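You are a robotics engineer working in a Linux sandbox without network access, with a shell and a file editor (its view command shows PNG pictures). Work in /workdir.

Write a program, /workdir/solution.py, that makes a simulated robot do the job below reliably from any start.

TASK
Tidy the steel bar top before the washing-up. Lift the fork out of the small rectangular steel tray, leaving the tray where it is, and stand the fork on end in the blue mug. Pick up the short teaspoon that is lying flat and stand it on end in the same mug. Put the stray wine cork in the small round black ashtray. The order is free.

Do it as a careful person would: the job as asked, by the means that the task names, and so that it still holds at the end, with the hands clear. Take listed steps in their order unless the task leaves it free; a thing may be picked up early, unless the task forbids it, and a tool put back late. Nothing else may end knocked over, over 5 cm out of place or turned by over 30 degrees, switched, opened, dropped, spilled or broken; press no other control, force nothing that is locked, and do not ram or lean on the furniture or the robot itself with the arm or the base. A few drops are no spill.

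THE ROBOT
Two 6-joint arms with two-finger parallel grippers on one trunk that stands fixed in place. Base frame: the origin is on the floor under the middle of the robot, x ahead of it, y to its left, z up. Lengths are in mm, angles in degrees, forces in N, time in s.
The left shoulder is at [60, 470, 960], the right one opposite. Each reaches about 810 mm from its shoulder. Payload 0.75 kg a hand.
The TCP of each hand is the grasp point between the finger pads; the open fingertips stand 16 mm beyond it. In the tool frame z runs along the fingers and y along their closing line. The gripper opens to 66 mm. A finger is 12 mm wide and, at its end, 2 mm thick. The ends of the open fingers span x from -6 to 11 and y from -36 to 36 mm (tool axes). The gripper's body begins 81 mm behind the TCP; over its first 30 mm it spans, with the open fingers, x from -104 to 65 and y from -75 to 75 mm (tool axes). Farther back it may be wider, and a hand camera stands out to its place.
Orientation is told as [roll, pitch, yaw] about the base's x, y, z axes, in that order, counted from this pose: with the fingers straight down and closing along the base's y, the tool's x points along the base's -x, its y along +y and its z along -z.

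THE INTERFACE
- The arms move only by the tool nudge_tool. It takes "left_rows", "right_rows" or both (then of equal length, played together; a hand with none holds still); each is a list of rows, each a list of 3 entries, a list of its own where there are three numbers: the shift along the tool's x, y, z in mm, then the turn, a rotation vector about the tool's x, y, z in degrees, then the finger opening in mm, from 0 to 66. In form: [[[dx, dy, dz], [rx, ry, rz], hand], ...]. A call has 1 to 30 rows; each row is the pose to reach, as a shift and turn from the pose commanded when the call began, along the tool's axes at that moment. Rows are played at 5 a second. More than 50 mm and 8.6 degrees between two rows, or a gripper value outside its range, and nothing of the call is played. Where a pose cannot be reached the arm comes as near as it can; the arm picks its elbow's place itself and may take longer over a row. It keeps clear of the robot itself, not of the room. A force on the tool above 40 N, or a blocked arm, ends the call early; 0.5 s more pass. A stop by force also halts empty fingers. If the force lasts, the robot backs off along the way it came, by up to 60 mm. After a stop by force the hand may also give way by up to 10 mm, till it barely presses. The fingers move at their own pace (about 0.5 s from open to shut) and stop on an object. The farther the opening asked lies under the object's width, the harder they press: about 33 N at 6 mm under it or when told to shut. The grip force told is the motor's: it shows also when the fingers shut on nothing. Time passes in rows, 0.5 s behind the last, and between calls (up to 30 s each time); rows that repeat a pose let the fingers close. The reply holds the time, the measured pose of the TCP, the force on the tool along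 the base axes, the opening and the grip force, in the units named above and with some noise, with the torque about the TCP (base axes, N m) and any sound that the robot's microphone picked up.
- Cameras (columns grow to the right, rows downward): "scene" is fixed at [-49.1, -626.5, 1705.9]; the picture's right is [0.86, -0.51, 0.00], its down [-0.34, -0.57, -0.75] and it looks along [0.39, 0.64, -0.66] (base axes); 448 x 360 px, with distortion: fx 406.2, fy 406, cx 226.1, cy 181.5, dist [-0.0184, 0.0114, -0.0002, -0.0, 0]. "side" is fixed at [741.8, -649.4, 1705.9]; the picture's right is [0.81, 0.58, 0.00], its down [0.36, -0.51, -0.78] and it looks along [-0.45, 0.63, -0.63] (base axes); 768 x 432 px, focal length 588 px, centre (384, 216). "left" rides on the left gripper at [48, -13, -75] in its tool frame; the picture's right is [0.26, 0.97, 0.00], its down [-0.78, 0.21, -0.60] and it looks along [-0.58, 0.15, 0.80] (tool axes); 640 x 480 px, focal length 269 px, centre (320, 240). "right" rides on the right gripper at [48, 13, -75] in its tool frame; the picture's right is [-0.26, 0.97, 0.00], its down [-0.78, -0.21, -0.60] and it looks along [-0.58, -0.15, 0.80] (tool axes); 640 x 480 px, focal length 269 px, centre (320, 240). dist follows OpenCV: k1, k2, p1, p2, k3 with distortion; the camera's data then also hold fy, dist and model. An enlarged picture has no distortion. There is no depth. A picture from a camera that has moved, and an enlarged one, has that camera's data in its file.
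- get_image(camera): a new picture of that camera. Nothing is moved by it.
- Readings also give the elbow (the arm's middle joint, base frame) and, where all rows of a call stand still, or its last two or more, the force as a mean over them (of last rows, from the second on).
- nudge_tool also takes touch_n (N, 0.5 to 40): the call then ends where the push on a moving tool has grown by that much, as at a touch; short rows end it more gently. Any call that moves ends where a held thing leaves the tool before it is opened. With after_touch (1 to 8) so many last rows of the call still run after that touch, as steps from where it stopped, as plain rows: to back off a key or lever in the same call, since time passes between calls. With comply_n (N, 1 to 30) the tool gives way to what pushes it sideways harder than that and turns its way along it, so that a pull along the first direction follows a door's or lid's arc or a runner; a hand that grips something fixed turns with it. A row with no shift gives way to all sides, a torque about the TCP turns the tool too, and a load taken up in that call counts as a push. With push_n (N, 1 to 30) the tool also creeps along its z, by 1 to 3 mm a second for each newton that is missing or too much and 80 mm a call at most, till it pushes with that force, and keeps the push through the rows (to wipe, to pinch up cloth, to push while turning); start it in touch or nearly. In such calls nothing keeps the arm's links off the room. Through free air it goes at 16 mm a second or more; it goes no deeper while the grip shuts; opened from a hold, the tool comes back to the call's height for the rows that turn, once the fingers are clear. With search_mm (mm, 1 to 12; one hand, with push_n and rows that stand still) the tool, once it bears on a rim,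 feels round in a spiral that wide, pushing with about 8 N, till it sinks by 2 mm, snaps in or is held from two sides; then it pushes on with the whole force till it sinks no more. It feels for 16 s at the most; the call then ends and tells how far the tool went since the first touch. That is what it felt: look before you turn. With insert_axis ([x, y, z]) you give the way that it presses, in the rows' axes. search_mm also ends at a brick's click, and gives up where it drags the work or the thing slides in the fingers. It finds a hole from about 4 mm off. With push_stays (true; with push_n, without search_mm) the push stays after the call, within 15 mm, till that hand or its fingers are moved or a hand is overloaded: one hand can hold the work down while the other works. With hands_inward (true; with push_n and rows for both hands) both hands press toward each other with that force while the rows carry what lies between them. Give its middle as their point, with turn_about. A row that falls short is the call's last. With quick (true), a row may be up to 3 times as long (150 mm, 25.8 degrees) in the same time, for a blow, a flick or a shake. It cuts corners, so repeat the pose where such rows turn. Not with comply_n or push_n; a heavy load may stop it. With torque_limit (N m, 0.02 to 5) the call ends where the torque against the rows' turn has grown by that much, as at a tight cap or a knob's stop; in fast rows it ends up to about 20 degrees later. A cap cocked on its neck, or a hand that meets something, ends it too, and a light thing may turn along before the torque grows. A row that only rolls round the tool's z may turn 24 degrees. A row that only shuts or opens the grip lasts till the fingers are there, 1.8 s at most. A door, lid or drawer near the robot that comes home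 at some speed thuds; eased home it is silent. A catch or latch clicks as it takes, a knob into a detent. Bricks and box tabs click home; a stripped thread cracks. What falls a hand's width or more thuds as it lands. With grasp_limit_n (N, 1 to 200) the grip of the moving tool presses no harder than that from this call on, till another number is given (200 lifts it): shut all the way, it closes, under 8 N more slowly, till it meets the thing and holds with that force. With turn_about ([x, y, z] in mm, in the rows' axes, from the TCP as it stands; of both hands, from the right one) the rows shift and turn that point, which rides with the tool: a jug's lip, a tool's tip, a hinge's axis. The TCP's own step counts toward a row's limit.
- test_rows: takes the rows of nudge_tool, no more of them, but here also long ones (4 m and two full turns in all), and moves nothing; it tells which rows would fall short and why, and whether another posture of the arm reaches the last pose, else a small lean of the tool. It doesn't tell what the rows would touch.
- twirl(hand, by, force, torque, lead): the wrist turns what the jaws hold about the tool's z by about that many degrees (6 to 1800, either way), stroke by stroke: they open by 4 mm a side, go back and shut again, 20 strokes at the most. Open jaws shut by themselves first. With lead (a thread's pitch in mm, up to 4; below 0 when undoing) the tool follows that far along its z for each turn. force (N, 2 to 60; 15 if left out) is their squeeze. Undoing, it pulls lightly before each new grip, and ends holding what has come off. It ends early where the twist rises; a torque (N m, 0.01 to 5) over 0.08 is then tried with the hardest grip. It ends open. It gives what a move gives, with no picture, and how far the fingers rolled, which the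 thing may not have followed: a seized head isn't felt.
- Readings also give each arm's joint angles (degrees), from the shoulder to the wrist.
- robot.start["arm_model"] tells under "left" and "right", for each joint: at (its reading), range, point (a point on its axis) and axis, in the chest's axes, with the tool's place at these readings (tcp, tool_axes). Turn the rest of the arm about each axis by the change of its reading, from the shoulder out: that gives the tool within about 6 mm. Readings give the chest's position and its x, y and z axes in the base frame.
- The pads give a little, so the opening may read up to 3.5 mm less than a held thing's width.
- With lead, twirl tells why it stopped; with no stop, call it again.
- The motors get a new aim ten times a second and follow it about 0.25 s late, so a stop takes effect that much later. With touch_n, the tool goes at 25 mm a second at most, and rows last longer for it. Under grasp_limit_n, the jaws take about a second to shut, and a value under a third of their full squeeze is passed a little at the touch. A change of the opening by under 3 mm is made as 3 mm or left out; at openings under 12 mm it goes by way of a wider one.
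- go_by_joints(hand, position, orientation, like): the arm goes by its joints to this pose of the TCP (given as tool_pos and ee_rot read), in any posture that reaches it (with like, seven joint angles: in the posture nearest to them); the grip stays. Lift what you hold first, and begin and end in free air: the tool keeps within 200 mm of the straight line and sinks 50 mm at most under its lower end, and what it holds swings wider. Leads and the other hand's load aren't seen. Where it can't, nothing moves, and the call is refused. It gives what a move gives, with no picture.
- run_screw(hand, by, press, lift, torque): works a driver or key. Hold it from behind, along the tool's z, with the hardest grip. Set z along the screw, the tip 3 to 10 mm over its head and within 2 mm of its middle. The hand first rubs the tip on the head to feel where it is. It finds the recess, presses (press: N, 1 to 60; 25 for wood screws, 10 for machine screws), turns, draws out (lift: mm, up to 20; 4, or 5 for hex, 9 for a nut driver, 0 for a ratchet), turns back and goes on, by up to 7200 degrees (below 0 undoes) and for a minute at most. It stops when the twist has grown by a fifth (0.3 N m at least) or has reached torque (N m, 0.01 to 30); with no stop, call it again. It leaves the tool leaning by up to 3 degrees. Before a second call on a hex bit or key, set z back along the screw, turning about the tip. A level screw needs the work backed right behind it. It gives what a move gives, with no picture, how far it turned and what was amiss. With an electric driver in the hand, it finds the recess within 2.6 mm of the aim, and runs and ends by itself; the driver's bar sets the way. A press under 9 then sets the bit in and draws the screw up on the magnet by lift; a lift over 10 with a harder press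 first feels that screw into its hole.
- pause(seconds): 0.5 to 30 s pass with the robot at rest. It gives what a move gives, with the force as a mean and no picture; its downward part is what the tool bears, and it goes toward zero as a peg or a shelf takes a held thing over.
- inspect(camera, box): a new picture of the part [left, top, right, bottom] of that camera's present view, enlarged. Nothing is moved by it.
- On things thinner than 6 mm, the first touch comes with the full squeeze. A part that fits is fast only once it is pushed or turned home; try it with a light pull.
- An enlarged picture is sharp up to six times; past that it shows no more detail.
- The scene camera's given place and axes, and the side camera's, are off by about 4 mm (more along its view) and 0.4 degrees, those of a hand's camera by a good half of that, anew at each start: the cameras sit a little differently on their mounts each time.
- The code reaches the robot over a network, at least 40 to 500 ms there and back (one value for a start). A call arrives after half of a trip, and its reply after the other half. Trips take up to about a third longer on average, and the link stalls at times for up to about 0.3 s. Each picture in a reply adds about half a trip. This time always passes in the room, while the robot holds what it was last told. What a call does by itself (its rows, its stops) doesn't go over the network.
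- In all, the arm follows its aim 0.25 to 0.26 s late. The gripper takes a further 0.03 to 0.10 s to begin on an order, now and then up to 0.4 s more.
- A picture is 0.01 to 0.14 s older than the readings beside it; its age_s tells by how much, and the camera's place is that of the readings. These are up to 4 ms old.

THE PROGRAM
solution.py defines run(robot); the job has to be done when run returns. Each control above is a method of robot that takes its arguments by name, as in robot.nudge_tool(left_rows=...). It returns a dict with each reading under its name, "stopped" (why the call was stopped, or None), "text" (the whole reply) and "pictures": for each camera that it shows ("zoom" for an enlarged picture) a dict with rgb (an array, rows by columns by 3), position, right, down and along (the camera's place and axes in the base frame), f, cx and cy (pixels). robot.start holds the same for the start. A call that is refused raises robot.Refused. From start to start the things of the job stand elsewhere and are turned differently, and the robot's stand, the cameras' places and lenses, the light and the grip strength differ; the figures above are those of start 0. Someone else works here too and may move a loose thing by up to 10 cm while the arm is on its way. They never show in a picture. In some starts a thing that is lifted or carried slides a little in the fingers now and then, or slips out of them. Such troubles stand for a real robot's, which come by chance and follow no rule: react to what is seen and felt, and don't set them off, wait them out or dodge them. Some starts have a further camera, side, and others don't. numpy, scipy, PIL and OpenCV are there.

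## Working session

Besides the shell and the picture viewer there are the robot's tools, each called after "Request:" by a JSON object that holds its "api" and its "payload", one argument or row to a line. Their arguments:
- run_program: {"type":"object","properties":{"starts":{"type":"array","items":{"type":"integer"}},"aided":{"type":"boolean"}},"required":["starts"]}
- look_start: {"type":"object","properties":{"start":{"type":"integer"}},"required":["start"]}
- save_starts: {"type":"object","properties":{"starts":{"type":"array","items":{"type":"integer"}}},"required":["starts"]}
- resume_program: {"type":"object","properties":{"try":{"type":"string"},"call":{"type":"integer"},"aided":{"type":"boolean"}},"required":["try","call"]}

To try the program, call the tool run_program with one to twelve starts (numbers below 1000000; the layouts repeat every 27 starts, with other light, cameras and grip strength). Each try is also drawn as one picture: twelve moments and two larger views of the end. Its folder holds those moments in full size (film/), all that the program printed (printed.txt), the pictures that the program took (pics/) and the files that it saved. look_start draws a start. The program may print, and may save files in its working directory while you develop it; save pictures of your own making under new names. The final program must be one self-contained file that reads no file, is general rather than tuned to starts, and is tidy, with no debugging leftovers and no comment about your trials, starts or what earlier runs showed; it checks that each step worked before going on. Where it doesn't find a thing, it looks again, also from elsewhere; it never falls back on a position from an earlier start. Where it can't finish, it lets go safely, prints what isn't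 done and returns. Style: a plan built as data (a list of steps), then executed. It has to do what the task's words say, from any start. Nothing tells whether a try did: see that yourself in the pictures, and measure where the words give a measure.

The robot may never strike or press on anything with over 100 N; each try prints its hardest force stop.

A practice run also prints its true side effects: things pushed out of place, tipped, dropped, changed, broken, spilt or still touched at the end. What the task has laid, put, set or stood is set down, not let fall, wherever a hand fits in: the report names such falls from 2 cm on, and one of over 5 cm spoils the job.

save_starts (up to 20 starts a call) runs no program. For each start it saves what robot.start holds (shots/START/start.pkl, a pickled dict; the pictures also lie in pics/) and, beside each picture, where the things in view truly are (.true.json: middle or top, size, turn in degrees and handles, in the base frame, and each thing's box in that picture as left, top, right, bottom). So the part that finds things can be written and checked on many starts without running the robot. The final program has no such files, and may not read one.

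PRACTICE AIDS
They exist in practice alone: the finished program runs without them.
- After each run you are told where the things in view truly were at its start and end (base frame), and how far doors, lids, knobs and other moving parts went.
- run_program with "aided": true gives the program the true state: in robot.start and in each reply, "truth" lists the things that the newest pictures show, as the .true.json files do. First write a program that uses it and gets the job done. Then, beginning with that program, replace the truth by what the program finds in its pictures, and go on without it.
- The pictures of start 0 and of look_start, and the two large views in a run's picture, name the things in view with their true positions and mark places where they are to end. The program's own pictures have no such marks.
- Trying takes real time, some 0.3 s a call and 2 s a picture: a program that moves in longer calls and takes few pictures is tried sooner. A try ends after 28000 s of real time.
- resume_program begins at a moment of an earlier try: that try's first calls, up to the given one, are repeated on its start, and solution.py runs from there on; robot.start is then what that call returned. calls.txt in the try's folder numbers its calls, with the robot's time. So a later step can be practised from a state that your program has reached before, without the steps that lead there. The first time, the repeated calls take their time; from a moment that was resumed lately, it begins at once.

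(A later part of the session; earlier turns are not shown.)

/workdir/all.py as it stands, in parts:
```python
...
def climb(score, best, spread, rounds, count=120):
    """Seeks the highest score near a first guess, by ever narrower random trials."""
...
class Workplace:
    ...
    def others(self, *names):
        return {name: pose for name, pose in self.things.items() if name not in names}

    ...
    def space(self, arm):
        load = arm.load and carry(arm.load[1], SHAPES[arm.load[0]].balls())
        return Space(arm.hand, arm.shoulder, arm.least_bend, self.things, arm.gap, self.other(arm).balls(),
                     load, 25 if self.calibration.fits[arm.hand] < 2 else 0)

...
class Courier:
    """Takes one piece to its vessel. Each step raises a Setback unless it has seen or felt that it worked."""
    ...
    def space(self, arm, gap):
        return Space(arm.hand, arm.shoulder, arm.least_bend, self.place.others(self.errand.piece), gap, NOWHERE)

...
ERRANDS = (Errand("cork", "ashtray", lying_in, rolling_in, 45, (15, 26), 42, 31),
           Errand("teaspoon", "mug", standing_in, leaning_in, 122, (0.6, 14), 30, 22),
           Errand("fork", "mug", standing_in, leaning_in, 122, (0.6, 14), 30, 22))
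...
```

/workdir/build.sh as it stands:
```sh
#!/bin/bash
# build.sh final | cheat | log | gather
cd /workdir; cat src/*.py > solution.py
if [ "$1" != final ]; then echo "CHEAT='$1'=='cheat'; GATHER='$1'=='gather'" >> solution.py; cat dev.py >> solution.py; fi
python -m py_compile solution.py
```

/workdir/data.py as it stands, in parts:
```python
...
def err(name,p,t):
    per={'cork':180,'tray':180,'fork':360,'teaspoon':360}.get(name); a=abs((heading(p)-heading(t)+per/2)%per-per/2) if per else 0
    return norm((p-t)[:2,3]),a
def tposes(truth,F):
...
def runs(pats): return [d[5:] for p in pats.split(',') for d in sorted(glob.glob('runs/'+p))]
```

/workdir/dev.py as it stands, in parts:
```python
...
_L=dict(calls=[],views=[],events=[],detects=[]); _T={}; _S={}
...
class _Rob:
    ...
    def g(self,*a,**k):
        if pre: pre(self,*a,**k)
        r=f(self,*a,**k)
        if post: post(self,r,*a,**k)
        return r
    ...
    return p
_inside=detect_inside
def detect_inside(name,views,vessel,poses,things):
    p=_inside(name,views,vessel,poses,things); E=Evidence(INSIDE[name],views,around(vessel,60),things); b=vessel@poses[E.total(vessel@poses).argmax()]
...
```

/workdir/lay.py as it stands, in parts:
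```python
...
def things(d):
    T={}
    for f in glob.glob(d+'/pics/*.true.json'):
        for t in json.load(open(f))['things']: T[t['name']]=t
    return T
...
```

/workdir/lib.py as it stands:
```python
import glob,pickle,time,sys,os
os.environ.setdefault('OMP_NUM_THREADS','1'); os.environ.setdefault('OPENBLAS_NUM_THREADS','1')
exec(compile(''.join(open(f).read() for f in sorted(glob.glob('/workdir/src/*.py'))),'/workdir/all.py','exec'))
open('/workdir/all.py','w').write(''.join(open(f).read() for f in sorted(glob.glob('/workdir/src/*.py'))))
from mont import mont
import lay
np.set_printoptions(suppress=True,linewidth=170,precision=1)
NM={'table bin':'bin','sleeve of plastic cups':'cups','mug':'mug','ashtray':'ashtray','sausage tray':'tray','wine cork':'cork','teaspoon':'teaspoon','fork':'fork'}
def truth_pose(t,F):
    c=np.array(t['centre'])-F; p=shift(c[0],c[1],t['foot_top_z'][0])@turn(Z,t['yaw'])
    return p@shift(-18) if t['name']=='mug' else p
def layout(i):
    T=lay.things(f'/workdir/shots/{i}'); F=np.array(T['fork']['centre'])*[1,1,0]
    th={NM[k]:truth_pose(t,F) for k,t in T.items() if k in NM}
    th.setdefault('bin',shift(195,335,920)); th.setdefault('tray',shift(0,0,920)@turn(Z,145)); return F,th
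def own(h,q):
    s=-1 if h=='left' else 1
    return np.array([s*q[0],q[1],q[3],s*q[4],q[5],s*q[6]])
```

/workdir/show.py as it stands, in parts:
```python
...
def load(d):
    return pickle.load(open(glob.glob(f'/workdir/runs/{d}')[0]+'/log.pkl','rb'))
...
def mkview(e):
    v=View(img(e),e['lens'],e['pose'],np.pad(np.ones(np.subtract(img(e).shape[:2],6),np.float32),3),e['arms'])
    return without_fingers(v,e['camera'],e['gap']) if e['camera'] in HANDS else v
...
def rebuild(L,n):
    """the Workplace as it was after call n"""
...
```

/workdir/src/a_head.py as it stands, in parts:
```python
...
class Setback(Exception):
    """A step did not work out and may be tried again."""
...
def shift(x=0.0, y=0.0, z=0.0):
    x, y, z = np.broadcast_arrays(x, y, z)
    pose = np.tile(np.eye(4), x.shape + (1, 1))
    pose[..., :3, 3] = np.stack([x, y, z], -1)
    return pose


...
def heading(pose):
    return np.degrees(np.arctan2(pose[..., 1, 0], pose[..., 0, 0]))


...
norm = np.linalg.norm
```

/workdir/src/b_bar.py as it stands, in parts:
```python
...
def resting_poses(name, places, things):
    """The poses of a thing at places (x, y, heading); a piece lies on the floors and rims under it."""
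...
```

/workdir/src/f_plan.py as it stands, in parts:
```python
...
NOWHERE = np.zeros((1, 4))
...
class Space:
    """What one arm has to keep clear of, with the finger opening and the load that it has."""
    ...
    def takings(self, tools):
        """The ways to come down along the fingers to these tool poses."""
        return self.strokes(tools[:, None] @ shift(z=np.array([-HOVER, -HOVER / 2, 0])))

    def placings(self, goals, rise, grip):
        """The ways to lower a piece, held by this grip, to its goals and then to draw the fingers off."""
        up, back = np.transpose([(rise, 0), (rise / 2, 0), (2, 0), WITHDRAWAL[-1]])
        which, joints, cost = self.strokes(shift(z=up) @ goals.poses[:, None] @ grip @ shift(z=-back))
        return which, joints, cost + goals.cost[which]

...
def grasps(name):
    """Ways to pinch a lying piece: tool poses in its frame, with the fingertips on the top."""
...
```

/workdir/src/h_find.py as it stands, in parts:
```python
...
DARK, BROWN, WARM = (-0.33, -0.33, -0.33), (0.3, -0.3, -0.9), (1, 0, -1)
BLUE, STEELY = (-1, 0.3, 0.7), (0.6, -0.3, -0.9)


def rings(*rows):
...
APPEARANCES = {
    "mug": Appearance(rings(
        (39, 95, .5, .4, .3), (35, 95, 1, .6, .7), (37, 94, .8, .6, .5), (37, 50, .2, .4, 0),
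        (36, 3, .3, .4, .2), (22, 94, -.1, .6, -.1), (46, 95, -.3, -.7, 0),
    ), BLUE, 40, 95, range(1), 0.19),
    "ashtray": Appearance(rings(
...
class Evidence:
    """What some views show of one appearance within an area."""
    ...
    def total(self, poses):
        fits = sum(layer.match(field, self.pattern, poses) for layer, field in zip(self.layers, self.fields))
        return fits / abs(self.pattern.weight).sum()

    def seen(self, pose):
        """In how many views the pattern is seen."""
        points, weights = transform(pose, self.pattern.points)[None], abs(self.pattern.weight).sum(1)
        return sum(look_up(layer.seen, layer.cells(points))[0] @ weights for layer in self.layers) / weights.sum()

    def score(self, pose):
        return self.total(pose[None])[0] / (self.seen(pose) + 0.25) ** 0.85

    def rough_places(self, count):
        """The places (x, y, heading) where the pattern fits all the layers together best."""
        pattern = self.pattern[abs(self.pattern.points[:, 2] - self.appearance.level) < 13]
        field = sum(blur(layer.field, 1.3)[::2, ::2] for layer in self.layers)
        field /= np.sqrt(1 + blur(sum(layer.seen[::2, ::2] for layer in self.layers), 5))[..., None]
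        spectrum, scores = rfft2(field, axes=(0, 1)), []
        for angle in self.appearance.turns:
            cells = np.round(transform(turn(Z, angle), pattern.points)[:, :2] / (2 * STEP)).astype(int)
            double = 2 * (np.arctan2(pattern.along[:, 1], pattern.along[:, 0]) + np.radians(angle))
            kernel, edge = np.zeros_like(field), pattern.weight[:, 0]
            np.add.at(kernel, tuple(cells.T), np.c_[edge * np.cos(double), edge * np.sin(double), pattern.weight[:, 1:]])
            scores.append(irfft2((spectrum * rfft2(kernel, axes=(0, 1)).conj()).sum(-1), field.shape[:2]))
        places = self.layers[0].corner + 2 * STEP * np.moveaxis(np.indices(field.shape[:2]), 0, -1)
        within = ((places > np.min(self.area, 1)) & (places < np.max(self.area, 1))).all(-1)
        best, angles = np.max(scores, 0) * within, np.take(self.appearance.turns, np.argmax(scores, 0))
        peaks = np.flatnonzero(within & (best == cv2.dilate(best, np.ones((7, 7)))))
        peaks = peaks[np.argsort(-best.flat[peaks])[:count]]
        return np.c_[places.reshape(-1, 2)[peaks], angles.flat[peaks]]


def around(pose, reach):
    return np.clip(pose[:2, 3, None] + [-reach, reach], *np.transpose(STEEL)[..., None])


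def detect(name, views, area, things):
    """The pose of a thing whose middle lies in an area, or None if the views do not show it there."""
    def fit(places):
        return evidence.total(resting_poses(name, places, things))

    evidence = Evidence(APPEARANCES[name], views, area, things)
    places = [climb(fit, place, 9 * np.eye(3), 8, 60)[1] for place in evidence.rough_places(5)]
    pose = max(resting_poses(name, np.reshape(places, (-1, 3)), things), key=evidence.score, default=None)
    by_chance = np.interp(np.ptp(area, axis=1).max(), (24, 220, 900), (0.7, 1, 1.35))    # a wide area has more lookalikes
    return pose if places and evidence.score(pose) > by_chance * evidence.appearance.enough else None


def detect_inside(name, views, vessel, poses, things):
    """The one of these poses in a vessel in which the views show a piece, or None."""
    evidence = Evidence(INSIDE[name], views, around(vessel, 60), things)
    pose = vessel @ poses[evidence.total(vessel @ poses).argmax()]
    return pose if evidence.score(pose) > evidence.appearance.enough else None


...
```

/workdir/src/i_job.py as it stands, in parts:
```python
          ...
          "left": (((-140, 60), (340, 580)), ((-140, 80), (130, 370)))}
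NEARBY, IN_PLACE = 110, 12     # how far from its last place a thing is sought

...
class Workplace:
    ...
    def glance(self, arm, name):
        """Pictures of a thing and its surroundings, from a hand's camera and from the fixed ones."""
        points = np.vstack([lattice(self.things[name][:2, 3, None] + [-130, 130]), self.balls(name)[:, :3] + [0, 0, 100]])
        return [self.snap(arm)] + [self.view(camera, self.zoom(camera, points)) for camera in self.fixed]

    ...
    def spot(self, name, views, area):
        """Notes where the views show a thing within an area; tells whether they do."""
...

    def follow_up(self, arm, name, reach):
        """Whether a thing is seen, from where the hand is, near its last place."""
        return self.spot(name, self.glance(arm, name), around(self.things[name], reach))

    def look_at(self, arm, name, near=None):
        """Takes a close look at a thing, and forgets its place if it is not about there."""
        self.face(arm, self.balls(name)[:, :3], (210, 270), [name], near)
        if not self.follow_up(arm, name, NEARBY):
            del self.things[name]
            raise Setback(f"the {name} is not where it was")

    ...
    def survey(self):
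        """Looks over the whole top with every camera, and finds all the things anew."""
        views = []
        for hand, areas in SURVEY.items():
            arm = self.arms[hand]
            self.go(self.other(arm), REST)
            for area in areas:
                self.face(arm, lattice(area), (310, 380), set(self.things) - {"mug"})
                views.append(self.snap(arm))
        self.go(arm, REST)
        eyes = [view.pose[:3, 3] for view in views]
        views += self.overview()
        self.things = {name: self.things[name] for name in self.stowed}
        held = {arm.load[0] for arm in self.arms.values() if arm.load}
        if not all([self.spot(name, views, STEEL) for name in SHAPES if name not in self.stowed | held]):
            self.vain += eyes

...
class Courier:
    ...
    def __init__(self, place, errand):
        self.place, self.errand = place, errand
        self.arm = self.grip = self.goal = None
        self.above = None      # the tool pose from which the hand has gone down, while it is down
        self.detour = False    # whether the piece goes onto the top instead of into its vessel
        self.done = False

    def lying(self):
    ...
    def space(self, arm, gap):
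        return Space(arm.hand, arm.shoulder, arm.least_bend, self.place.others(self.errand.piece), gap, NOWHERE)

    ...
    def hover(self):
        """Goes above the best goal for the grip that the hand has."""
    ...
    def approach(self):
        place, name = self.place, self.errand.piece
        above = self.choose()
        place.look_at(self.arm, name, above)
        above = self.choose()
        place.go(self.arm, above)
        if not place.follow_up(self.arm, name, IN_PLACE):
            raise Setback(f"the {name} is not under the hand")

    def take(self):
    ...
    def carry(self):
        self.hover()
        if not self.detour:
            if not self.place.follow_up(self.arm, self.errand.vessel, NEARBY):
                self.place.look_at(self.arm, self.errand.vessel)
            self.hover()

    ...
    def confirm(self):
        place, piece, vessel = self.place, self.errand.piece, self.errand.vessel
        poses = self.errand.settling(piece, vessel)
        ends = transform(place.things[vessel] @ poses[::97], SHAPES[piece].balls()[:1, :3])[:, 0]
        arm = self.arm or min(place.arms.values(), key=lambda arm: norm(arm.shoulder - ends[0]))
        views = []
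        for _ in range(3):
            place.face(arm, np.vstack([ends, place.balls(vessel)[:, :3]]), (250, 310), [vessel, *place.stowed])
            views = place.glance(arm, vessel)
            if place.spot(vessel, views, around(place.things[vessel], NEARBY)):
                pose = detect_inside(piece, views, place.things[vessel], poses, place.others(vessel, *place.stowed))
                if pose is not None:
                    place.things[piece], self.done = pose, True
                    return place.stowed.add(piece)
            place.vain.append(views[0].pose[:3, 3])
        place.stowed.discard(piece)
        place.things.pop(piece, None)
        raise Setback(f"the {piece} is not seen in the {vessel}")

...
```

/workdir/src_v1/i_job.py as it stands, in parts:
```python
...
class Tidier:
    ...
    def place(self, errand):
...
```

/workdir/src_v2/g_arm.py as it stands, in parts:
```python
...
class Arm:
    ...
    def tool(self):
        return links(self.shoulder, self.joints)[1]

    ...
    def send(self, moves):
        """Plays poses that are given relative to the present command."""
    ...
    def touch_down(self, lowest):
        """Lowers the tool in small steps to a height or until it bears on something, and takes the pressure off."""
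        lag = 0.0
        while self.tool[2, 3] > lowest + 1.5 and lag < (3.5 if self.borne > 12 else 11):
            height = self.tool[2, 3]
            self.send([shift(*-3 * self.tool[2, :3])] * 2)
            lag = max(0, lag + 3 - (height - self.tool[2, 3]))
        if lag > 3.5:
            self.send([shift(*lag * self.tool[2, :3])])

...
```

```bash
cd /workdir; python show.py '010_start18' take lower release | head -70; cat > t25.py <<'EOF'
from data import *
for d in runs(sys.argv[1]):
    L=load(d); F=L['F']-[2,1.3,0]; print(d,L['events'])
    line={}
    for x in L['detects']:
        t=x['truth']; T=tposes({k:v for k,v in L['views'][x['views'][0]]['truth'].items()},F); t=T.get(x['name'])
        r='None' if x['result'] is None else 'gone' if t is None else '%.0f,%.0f'%err(x['name'],x['result'],t)
        line.setdefault((x['call'],x['phase'][:4]),[]).append(f'{x["name"][:4]} {r}')
    print(' ; '.join(f'{k[0]}{k[1]} '+' '.join(v) for k,v in line.items()))
EOF
python t25.py '010*'
```

```text
35 take cork l 6 tcp [-40.5 355.  962.8] err [1.  0.6 1.6] F [ 3. -3.  7.] gap 42.0  (array([-43., 346., 931.]), -93.0, 0)
36 take cork l 6 tcp [-42.7 347.3 943.5] err [-0.6 -0.7 -0.5] F [ 3. -2.  6.] gap 42.0  (array([-43., 346., 931.]), -93.0, 0)
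37 take cork l 1 tcp [-42.6 347.3 940.5] err [ 0.1  0.1 -3. ] F [ 4. -2.  6.] gap 42.0  (array([-43., 346., 931.]), -93.0, 0)
38 take cork l 1 tcp [-42.6 347.  939.6] err [-0.  -0.3 -0.9] F [ 8. -4. 11.] gap 42.0  (array([-43., 346., 931.]), -93.0, 0)
39 take cork l 1 tcp [-41.7 347.6 939.5] err [ 0.9  0.6 -0.1] F [14. -9. 18.] gap 42.3  (array([-43., 346., 931.]), -93.0, 0)
40 take cork l 1 tcp [-42.2 347.6 939.5] err [-0.5 -0.   0. ] F [-4.  4.  4.] gap 42.0  (array([-43., 346., 931.]), -93.0, 0)
41 take cork l 1 tcp [-43.4 347.4 939.4] err [-1.2 -0.2 -0.1] F [ 2. -1.  8.] gap 20.7  (array([-46., 346., 931.]), -94.0, 5)
42 take cork l 8 tcp [-42.1 361.8 988.4] err [-0.1  0.1 -4.1] F [ -2.  -0. -10.] gap 20.7  (array([-44., 361., 980.]), -94.0, 5)
43 take cork get_image {'camera': 'left'}
48 lower cork l 6 tcp [-75.  497.5 970. ] err [0.2 0.6 0.6] F [ 3. -2.  7.] gap 20.7  (array([-81., 497., 960.]), -165.0, 7)
49 lower cork l 5 tcp [-75.1 496.7 956.3] err [ 0.1 -0.1 -0.7] F [ 4. -1.  7.] gap 20.7  (array([-81., 497., 947.]), -165.0, 7)
50 lower cork l 1 tcp [-75.6 497.1 953. ] err [-0.5  0.3 -3.3] F [1. 0. 6.] gap 20.7  (array([-82., 497., 943.]), -165.0, 7)
51 lower cork l 1 tcp [-75.1 495.9 950.3] err [ 0.5 -1.1 -2.7] F [ 4. -1.  8.] gap 20.7  (array([-81., 496., 941.]), -165.0, 7)
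52 lower cork l 1 tcp [-75.1 496.  948.7] err [-0.   0.  -1.6] F [ 5. -2. 10.] gap 20.7  (array([-81., 497., 939.]), -165.0, 7)
53 lower cork l 1 tcp [-75.2 496.1 948.2] err [-0.1  0.1 -0.5] F [11. -5. 17.] gap 20.7  (array([-81., 496., 939.]), -165.0, 6)
54 lower cork l 1 tcp [-75.4 495.8 948.2] err [-0.2 -0.3  0.1] F [-1.  1.  8.] gap 20.7  (array([-81., 496., 939.]), -165.0, 6)
55 release co l 1 tcp [-75.4 495.8 948.2] err [0. 0. 0.] F [-4.  3.  4.] gap 30.6  (array([-83., 500., 939.]), -165.0, 6)
56 release co l 6 tcp [-74.3 496.6 972.2] err [-0.4  0.5 -1.8] F [-1. -0. -9.] gap 30.6  (array([-83., 501., 939.]), -166.0, 9)
57 release co l 7 tcp [ -65.   498.8 1020.1] err [-0.1  0.2 -0.7] F [-2. -0. -9.] gap 30.6  (array([-83., 501., 939.]), -166.0, 9)
170 take fork r 6 tcp [ 38.1  -1.7 966. ] err [ 0.9 -1.1  0.5] F [2. 1. 7.] gap 30.0  (array([  0.,   0., 935.]), 178.0, 0)
171 take fork r 6 tcp [ 40.8  -0.8 948.3] err [ 0.2 -0.1  0.6] F [3. 2. 8.] gap 30.0  (array([  0.,   0., 935.]), 178.0, 0)
172 take fork r 1 tcp [ 40.8  -0.8 945. ] err [ 0.   0.1 -3.3] F [4. 2. 8.] gap 30.0  (array([  0.,   0., 935.]), 178.0, 0)
173 take fork r 1 tcp [ 40.8  -0.7 941.4] err [-0.   0.  -3.5] F [4. 2. 7.] gap 30.0  (array([  0.,   0., 935.]), 178.0, 0)
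174 take fork r 1 tcp [ 41.1  -0.6 938.8] err [ 0.3  0.2 -2.6] F [4. 1. 6.] gap 30.0  (array([  0.,   0., 935.]), 178.0, 0)
175 take fork r 1 tcp [ 41.5  -0.4 937.9] err [ 0.4  0.2 -0.9] F [ 6.  3. 14.] gap 30.3  (array([  0.,   0., 935.]), 178.0, 0)
176 take fork r 1 tcp [ 42.1  -0.4 937.5] err [ 0.6 -0.  -0.4] F [10.  5. 17.] gap 30.3  (array([  1.,   0., 935.]), 178.0, 0)
177 take fork r 1 tcp [ 42.2  -0.4 938.3] err [0.  0.  0.8] F [ 3.  2. 10.] gap 30.3  (array([  1.,   0., 935.]), 178.0, 0)
178 take fork r 1 tcp [ 43.   -2.4 938.3] err [ 0.8 -2.1 -0. ] F [-4. -3.  4.] gap 9.0  (array([  2.,  -1., 935.]), 176.0, 0)
179 take fork r 8 tcp [ 32.1   0.8 989.2] err [-3.   3.3 -3.5] F [ -2.  -1. -11.] gap 9.0  (array([ -9.,   2., 987.]), 177.0, 0)
180 take fork get_image {'camera': 'right'}
185 lower fork r 10 tcp [ 203.6  150.8 1125.4] err [-0.4  0.5  1.9] F [5. 2. 6.] gap 9.0  (array([ 211.,  149., 1087.]), 14.0, 91)
186 lower fork r 8 tcp [ 203.8  150.1 1074. ] err [-0.2 -0.2 -0.1] F [5. 2. 6.] gap 9.0  (array([ 212.,  148., 1036.]), -17.0, 90)
187 lower fork r 1 tcp [ 203.9  150.1 1071.4] err [ 0.1  0.1 -2.7] F [4. 2. 6.] gap 9.0  (array([ 212.,  148., 1033.]), -15.0, 90)
188 lower fork r 1 tcp [ 203.9  150.1 1068.6] err [ 0.1 -0.  -2.8] F [4. 2. 6.] gap 9.0  (array([ 212.,  148., 1031.]), -14.0, 90)
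189 lower fork r 1 tcp [ 203.9  149.9 1065.5] err [-0.1 -0.2 -3.1] F [5. 3. 5.] gap 9.0  (array([ 212.,  148., 1027.]), -17.0, 90)
190 lower fork r 1 tcp [ 203.9  149.9 1062.7] err [ 0.  -0.  -2.8] F [6. 2. 6.] gap 9.0  (array([ 212.,  148., 1024.]), -10.0, 90)
191 lower fork r 1 tcp [ 203.2  150.9 1061.8] err [-0.7  1.  -0.9] F [5. 2. 7.] gap 9.0  (array([ 212.,  148., 1024.]), -2.0, 91)
192 lower fork r 1 tcp [ 203.1  150.8 1060.2] err [-0.1 -0.1 -1.6] F [8. 3. 7.] gap 9.0  (array([ 211.,  148., 1024.]), 1.0, 91)
193 lower fork r 1 tcp [ 202.9  150.6 1061.3] err [-0.1 -0.2  1. ] F [ 0. -2.  4.] gap 9.0  (array([ 211.,  148., 1024.]), 3.0, 91)
194 release fo r 1 tcp [ 203.2  150.  1059.1] err [ 0.2 -0.6 -2.2] F [2. 0. 4.] gap 21.9  (array([ 218.,  149., 1007.]), -176.0, 61)
195 release fo r 6 tcp [ 198.3  149.6 1077.1] err [ 1.1  0.3 -2. ] F [19. 14. -4.] gap 21.9  (array([ 218.,  149., 1007.]), -176.0, 61)
196 release fo r 7 tcp [ 161.2  144.6 1090.8] err [-0.3 -0.3 -0.1] F [18. 14. -2.] gap 21.9  (array([ 218.,  149., 1007.]), -176.0, 61)
010_start18 [(25, 'cork', 'left', False), (30, 'cork', 'left', False), (67, 'teaspoon', 'right', False), (71, 'teaspoon', 'right', False), (77, 'teaspoon', 'right', False), (82, 'teaspoon', 'right', False), (89, 'teaspoon', 'right', False), (94, 'teaspoon', 'right', False), (101, 'teaspoon', 'right', False), (106, 'teaspoon', 'right', False), (113, 'teaspoon', 'right', False), (118, 'teaspoon', 'right', False), (125, 'teaspoon', 'right', False), (130, 'teaspoon', 'right', False), (137, 'teaspoon', 'right', False), (142, 'teaspoon', 'right', False), (149, 'teaspoon', 'right', False), (154, 'teaspoon', 'right', False), (161, 'fork', 'right', False), (165, 'fork', 'right', False)]
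10find mug 1,0 ; 25surv mug 1,0 asht 0,0 tray 1,0 cork 2,2 fork 0,0 teas 2,0 ; 30appr cork 1,3 ; 34appr cork 1,2 ; 47carr asht 0,0 ; 61conf asht 1,0 ; 67conf mug 1,0 ; 71appr teas 2,0 ; 75appr teas 18,174 ; 82appr teas 1,0 ; 87appr teas 18,173 ; 94appr teas 2,0 ; 99appr teas 18,173 ; 106appr teas 1,0 ; 111appr teas 15,173 ; 118appr teas 1,0 ; 123appr teas 15,173 ; 130appr teas 1,1 ; 135appr teas 17,174 ; 142appr teas 1,0 ; 147appr teas 18,173 ; 154appr teas 2,0 ; 159appr teas 18,173 ; 165appr fork 1,0 ; 169appr fork 2,0 ; 184carr mug 1,0 ; 200conf mug 1,0 ; 205conf mug 1,0
010_start19 [(25, 'cork', 'left', False), (30, 'cork', 'left', False), (67, 'teaspoon', 'left', False), (71, 'teaspoon', 'left', False)]
10find mug 1,0 ; 25surv mug 1,0 asht 1,0 tray 2,0 cork 2,1 fork 4,0 teas 3,0 ; 30appr cork 2,1 ; 34appr cork 1,0 ; 47carr asht 2,0 ; 63conf asht 2,0 ; 67conf mug 0,0 ; 71appr teas 2,0 ; 75appr teas 2,0 ; 90carr mug 1,0 ; 108conf mug 1,0 ; 112conf mug 1,0 ; 127surv mug 1,0 asht 3,0 tray 2,0 fork 4,0 ; 141surv mug 1,0 asht 3,0 tray 2,0 fork 4,0 ; 155surv mug 1,0 asht 2,0 tray 2,0 fork 4,0 ; 169surv mug 1,0 asht 2,0 tray 2,0 fork 4,0 ; 183surv mug 1,0 asht 2,0 tray 2,0 fork 4,0 ; 197surv mug 1,0 asht 2,0 tray 2,0 fork 4,0 ; 211surv mug 1,0 asht 2,0 tray 2,0 fork 4,0
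```

```bash
cd /workdir && cat > t26.py <<'EOF'
from data import *
L=load(sys.argv[1]); F=L['F']
last={}
for i,c in enumerate(L['calls']):
    for n in sys.argv[2:]:
        t=c['truth'].get(n)
        if t and (n not in last or norm(np.subtract(t['centre'],last[n]['centre']))>1.5): print(i+1,c['phase'],n,np.array(t['centre'])-F,t['yaw'],t['tilt']); last[n]=t
EOF
python t26.py 010_start18 tray ashtray mug
cat > t27.py <<'EOF'
from data import *
L=load('010_start19'); W=rebuild(L,111); W.things=dict(L['detects'][-1]['things']); x=[x for x in L['detects'] if x['name']=='fork'][-1]; W.things['fork']=x['result']
W.things['teaspoon']=L['insides'][2]['result']
for k,p in W.things.items(): print(k,p[:3,3],heading(p))
for drop in ([],['teaspoon'],['mug'],['tray']):
  for h,arm in W.arms.items():
    th=W.others('fork',*drop); S=Space(h,arm.shoulder,44,th,30,NOWHERE); g=grasps('fork'); w,j,c=S.takings(W.things['fork']@g.poses); print(drop,h,len(w),c.min(initial=999))
print(np.array(x['truth']['centre'])-L['F'],x['result'])
EOF
python t27.py
```

```text
1 find_bar tray [  0.   0. 932.] 145.0 0
1 find_bar ashtray [-79. 495. 934.] -76.0 0
1 find_bar mug [202. 133. 968.] -55.0 0
55 release cork ashtray [-80. 497. 934.] -76.0 0
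178 take fork tray [  2.   7. 932.] 146.0 0
mug [101.3 171.8 920. ] -0.4517845491399209
ashtray [-28.8 398.2 920. ] 5.2213966168335855
tray [  0.6   2.5 920. ] 145.08057248806898
fork [ -1.9   2.3 924. ] 177.9766411846657
teaspoon [ 97.8 155.4 988.2] 173.2590605774334
[] left 0 999.0
[] right 154 0.0
['teaspoon'] left 0 999.0
['teaspoon'] right 154 0.0
['mug'] left 0 999.0
['mug'] right 154 0.0
['tray'] left 0 999.0
['tray'] right 172 0.0
[  0.   0. 935.] [[ -1.   -0.    0.   -1.9]
 [  0.   -1.    0.    2.3]
 [  0.    0.    1.  924. ]
 [  0.    0.    0.    1. ]]
```

```bash
cd /workdir && cat > t27.py <<'EOF'
from data import *
L=load('010_start19'); W=rebuild(L,111); W.things=dict(L['detects'][-1]['things']); x=[x for x in L['detects'] if x['name']=='fork'][-1]; W.things['fork']=x['result']
W.things['teaspoon']=L['insides'][2]['result']; E=ERRANDS[2]
W0=dict(W.things)
for drop in ([],['teaspoon']):
  W.things={k:v for k,v in W0.items() if k not in drop}; C=Courier(W,E)
  for det in (False,True):
    goals,rise=C.goals(det); print(drop,det,len(goals.cost),goals.cost.min(initial=999))
    arm=W.arms['right']; g=grasps('fork'); w,j,c=C.space(arm,30).takings(W.things['fork']@g.poses); c+=g.cost[w]; o=np.argsort(c)[:40]
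    print([round(c[k]+C.space(arm,22).placings(goals,rise,g.poses[w[k]])[2].min(initial=999)) for k in o])
print(W.arms['right'].shoulder,W.arms['right'].least_bend)
EOF
python t27.py
```

```text
[] False 180 0.16000000000000003
[1001, 1001, 1001, 1001, 1003, 1003, 1003, 1003, 1006, 1006, 1007, 1007, 1007, 1007, 1007, 1007, 1007, 1007, 1009, 1009, 1009, 1009, 1009, 1009, 1009, 1009, 1010, 1010, 1011, 1011, 1012, 1012, 1012, 1012, 1014, 1014, 1014, 1014, 1015, 1015]
[] True 32 91.84438934772588
[1001, 1001, 1001, 1001, 1003, 1003, 1003, 1003, 1006, 1006, 1007, 1007, 1007, 1007, 1007, 1007, 1007, 1007, 1009, 1009, 1009, 1009, 1009, 1009, 1009, 1009, 1010, 1010, 1011, 1011, 1012, 1012, 1012, 1012, 1014, 1014, 1014, 1014, 1015, 1015]
['teaspoon'] False 180 0.16000000000000003
[26, 1001, 26, 1001, 1003, 1003, 1003, 1003, 1006, 1006, 1007, 1007, 1007, 1007, 56, 56, 44, 44, 1009, 1009, 1009, 1009, 1009, 1009, 1009, 1009, 1010, 1010, 38, 144, 1012, 1012, 1012, 1012, 1014, 1014, 1014, 1014, 40, 45]
['teaspoon'] True 34 45.22404807229865
[1001, 1001, 1001, 1001, 1003, 1003, 1003, 1003, 71, 71, 1007, 1007, 1007, 1007, 1007, 1007, 1007, 1007, 1009, 1009, 1009, 1009, 1009, 1009, 1009, 1009, 63, 63, 1011, 1011, 68, 68, 131, 131, 1014, 1014, 1014, 1014, 1015, 1015]
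[-407.2 -336.   960. ] 44.0
```

```bash
cd /workdir && python - <<'EOF'
s=open('src/h_find.py').read()
a=s.index('def detect(name'); b=s.index('def detect_inside')
s=s[:a]+'''def detect(name, views, area, things):
    """The pose of a thing whose middle lies in an area, or None if the views do not show it there."""
    evidence = Evidence(APPEARANCES[name], views, area, things)
    poses = [evidence.refine(name, place, things) for place in evidence.rough_places(5)]
    pose = max(poses, key=evidence.score, default=None)
    lookalikes = WIDELY if np.ptp(area, axis=1).max() > 300 else 1
    return pose if poses and evidence.score(pose) > lookalikes * evidence.appearance.enough else None


def detect_again(name, views, pose, things):
    """The pose of a thing that should still lie where it was seen, or None if it does not."""
    evidence = Evidence(APPEARANCES[name], views, around(pose, 12), things)
    pose = evidence.refine(name, np.r_[pose[:2, 3], heading(pose)], things, 0.001)
    return pose if evidence.score(pose) > IN_PLACE * evidence.appearance.enough else None


'''+s[b:]
s=s.replace('''    def rough_places''','''    def refine(self, name, place, things, stiffness=0.0):
        """The best resting pose near a place (x, y, heading), to which a spring of some stiffness ties it."""
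        def fit(places):
            return self.total(resting_poses(name, places, things)) - stiffness * ((places - place) ** 2).sum(1)

        return resting_poses(name, climb(fit, place, 9 * np.eye(3), 8, 60)[1][None], things)[0]

    def rough_places''')
s=s.replace('''BLUE, STEELY = (-1, 0.3, 0.7), (0.6, -0.3, -0.9)
''','''BLUE, STEELY = (-1, 0.3, 0.7), (0.6, -0.3, -0.9)
WIDELY, IN_PLACE = 1.35, 0.7      # a match has to be better in a wide area, and may be worse at a known place
''')
open('src/h_find.py','w').write(s)
EOF
cat > t28.py <<'EOF'
from data import *
def one(d):
    L=load(d); F=L['F']-[2,1.3,0]; out=[]; rng=np.random.default_rng(1)
    for x in L['detects']:
        if not x['phase'].startswith('approach') or 'take' not in L['calls'][min(x['call'],len(L['calls'])-1)]['phase']: continue
        name=x['name']; T=tposes(L['views'][x['views'][0]]['truth'],F)
        if name not in T: continue
        t=T[name]; oth={k:p for k,p in T.items() if k!=name}; V=[mkview(L['views'][i]) for i in x['views'] if L['views'][i]['camera']!='side']
        E=Evidence(APPEARANCES[name],V,around(t,70),oth); p0=np.r_[t[:2,3],heading(t)]
        p=E.refine(name,p0+rng.normal(size=3)*[2,2,1],oth,.001); neg=[]
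        for k in range(8):
            a=rng.uniform(0,6.3); q=E.refine(name,p0+np.r_[rng.uniform(40,70)*np.r_[np.cos(a),np.sin(a)],rng.normal()*10],oth,.001); neg.append(E.score(q))
        out.append((name,d,E.score(p),E.seen(p),err(name,p,t),neg))
    return out
if __name__=='__main__':
    R=sum(Pool(2).map(one,runs(sys.argv[1])),[])
    for n in ('cork','teaspoon','fork'):
        r=[x for x in R if x[0]==n]; print(n,len(r),'true',np.round(sorted(x[2] for x in r)[:8],2).tolist(),'neg',np.percentile([x[5] for x in r],[50,90,97,100]).round(2).tolist(),'err',np.percentile([x[4] for x in r],[50,90,100],axis=0).T.tolist())
EOF
python t28.py '009*,010*'
```

```text
cork 11 true [0.20000000298023224, 0.2199999988079071, 0.25, 0.25, 0.25999999046325684, 0.2800000011920929, 0.2800000011920929, 0.28999999165534973] neg [-0.01, 0.05, 0.08, 0.12] err [[1.0045379904026928, 1.339972945558071, 6.111749313119959], [0.3432515818602866, 0.6772543325228924, 0.6998488935435461]]
teaspoon 20 true [0.11999999731779099, 0.14000000059604645, 0.15000000596046448, 0.15000000596046448, 0.15000000596046448, 0.1599999964237213, 0.17000000178813934, 0.17000000178813934] neg [0.01, 0.06, 0.07, 0.1] err [[2.0817986387360277, 3.5071599713230626, 5.585902352183342], [0.5837062901635619, 1.6956067071261203, 2.267636353752323]]
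fork 10 true [0.11999999731779099, 0.17000000178813934, 0.18000000715255737, 0.1899999976158142, 0.1899999976158142, 0.1899999976158142, 0.1899999976158142, 0.1899999976158142] neg [-0.01, 0.07, 0.08, 0.09] err [[1.5451753800439565, 2.418221294256646, 3.10991155947416], [0.2251195132316326, 0.6853954841814641, 0.6947264159646807]]
```

```bash
cd /workdir && python - <<'EOF'
s=open('src/i_job.py').read()
s=s.replace("NEARBY, IN_PLACE = 110, 12     # how far from its last place a thing is sought","NEARBY = 110     # how far from its last place a thing is sought")
s=s.replace('''    def follow_up(self, arm, name, reach):
        """Whether a thing is seen, from where the hand is, near its last place."""
        return self.spot(name, self.glance(arm, name), around(self.things[name], reach))
''','''    def follow_up(self, name, views):
        return self.spot(name, views, around(self.things[name], NEARBY))
''')
s=s.replace("if not self.follow_up(arm, name, NEARBY):","if not self.follow_up(name, self.glance(arm, name)):")
s=s.replace('''        if not place.follow_up(self.arm, name, IN_PLACE):
            raise Setback(f"the {name} is not under the hand")
''','''        pose = detect_again(name, place.glance(self.arm, name), place.things[name], place.others(name))
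        self.in_doubt = pose is None and not self.in_doubt
        if self.in_doubt:
            raise Setback(f"the {name} is not seen under the hand")
        if pose is not None:
            place.things[name] = pose
''')
s=s.replace('''        self.done = False
''','''        self.in_doubt = False  # whether the piece needs a second look before the fingers feel for it
        self.done = False
''')
s=s.replace('''        self.hover()
        if not self.detour:
            if not self.place.follow_up(self.arm, self.errand.vessel, NEARBY):
                self.place.look_at(self.arm, self.errand.vessel)
''','''        place, vessel = self.place, self.errand.vessel
        self.hover()
        if not self.detour:
            if not place.follow_up(vessel, place.glance(self.arm, vessel)):
                place.look_at(self.arm, vessel)
''')
s=s.replace("if place.spot(vessel, views, around(place.things[vessel], NEARBY)):","if place.follow_up(vessel, views):")
s=s.replace("        views = []\n        for _ in range(3):","        for _ in range(3):")
s=s.replace('''        return Space(arm.hand, arm.shoulder, arm.least_bend, self.place.others(self.errand.piece), gap, NOWHERE)''',
'''        things = self.place.others(self.errand.piece, *self.place.stowed)
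        return Space(arm.hand, arm.shoulder, arm.least_bend, things, gap, NOWHERE)''')
open('src/i_job.py','w').write(s)
s=open('src/g_arm.py').read()
s=s.replace("self.send([shift(*lag * self.tool[2, :3])])","self.send([shift(*(lag + 2) * self.tool[2, :3])])")
open('src/g_arm.py','w').write(s)
s=open('src/h_find.py').read()
s=s.replace("1.35, 0.7 ","1.35, 0.65")
open('src/h_find.py','w').write(s)
s=open('dev.py').read()
s=s.replace("_inside=detect_inside\n",'''_again=detect_again
def detect_again(name,views,pose,things):
    p=_again(name,views,pose,things)
    _L['detects'].append(dict(name=name,views=[_S['vid'].get(id(v.rgb)) for v in views],area=around(pose,12),things=things,result=p,truth=_T.get(name),phase=_S.get('phase'),call=len(_L['calls']),args=pose))
    return p
_inside=detect_inside
''')
open('dev.py','w').write(s)
EOF
./build.sh gather
```

```text
(no output)
```

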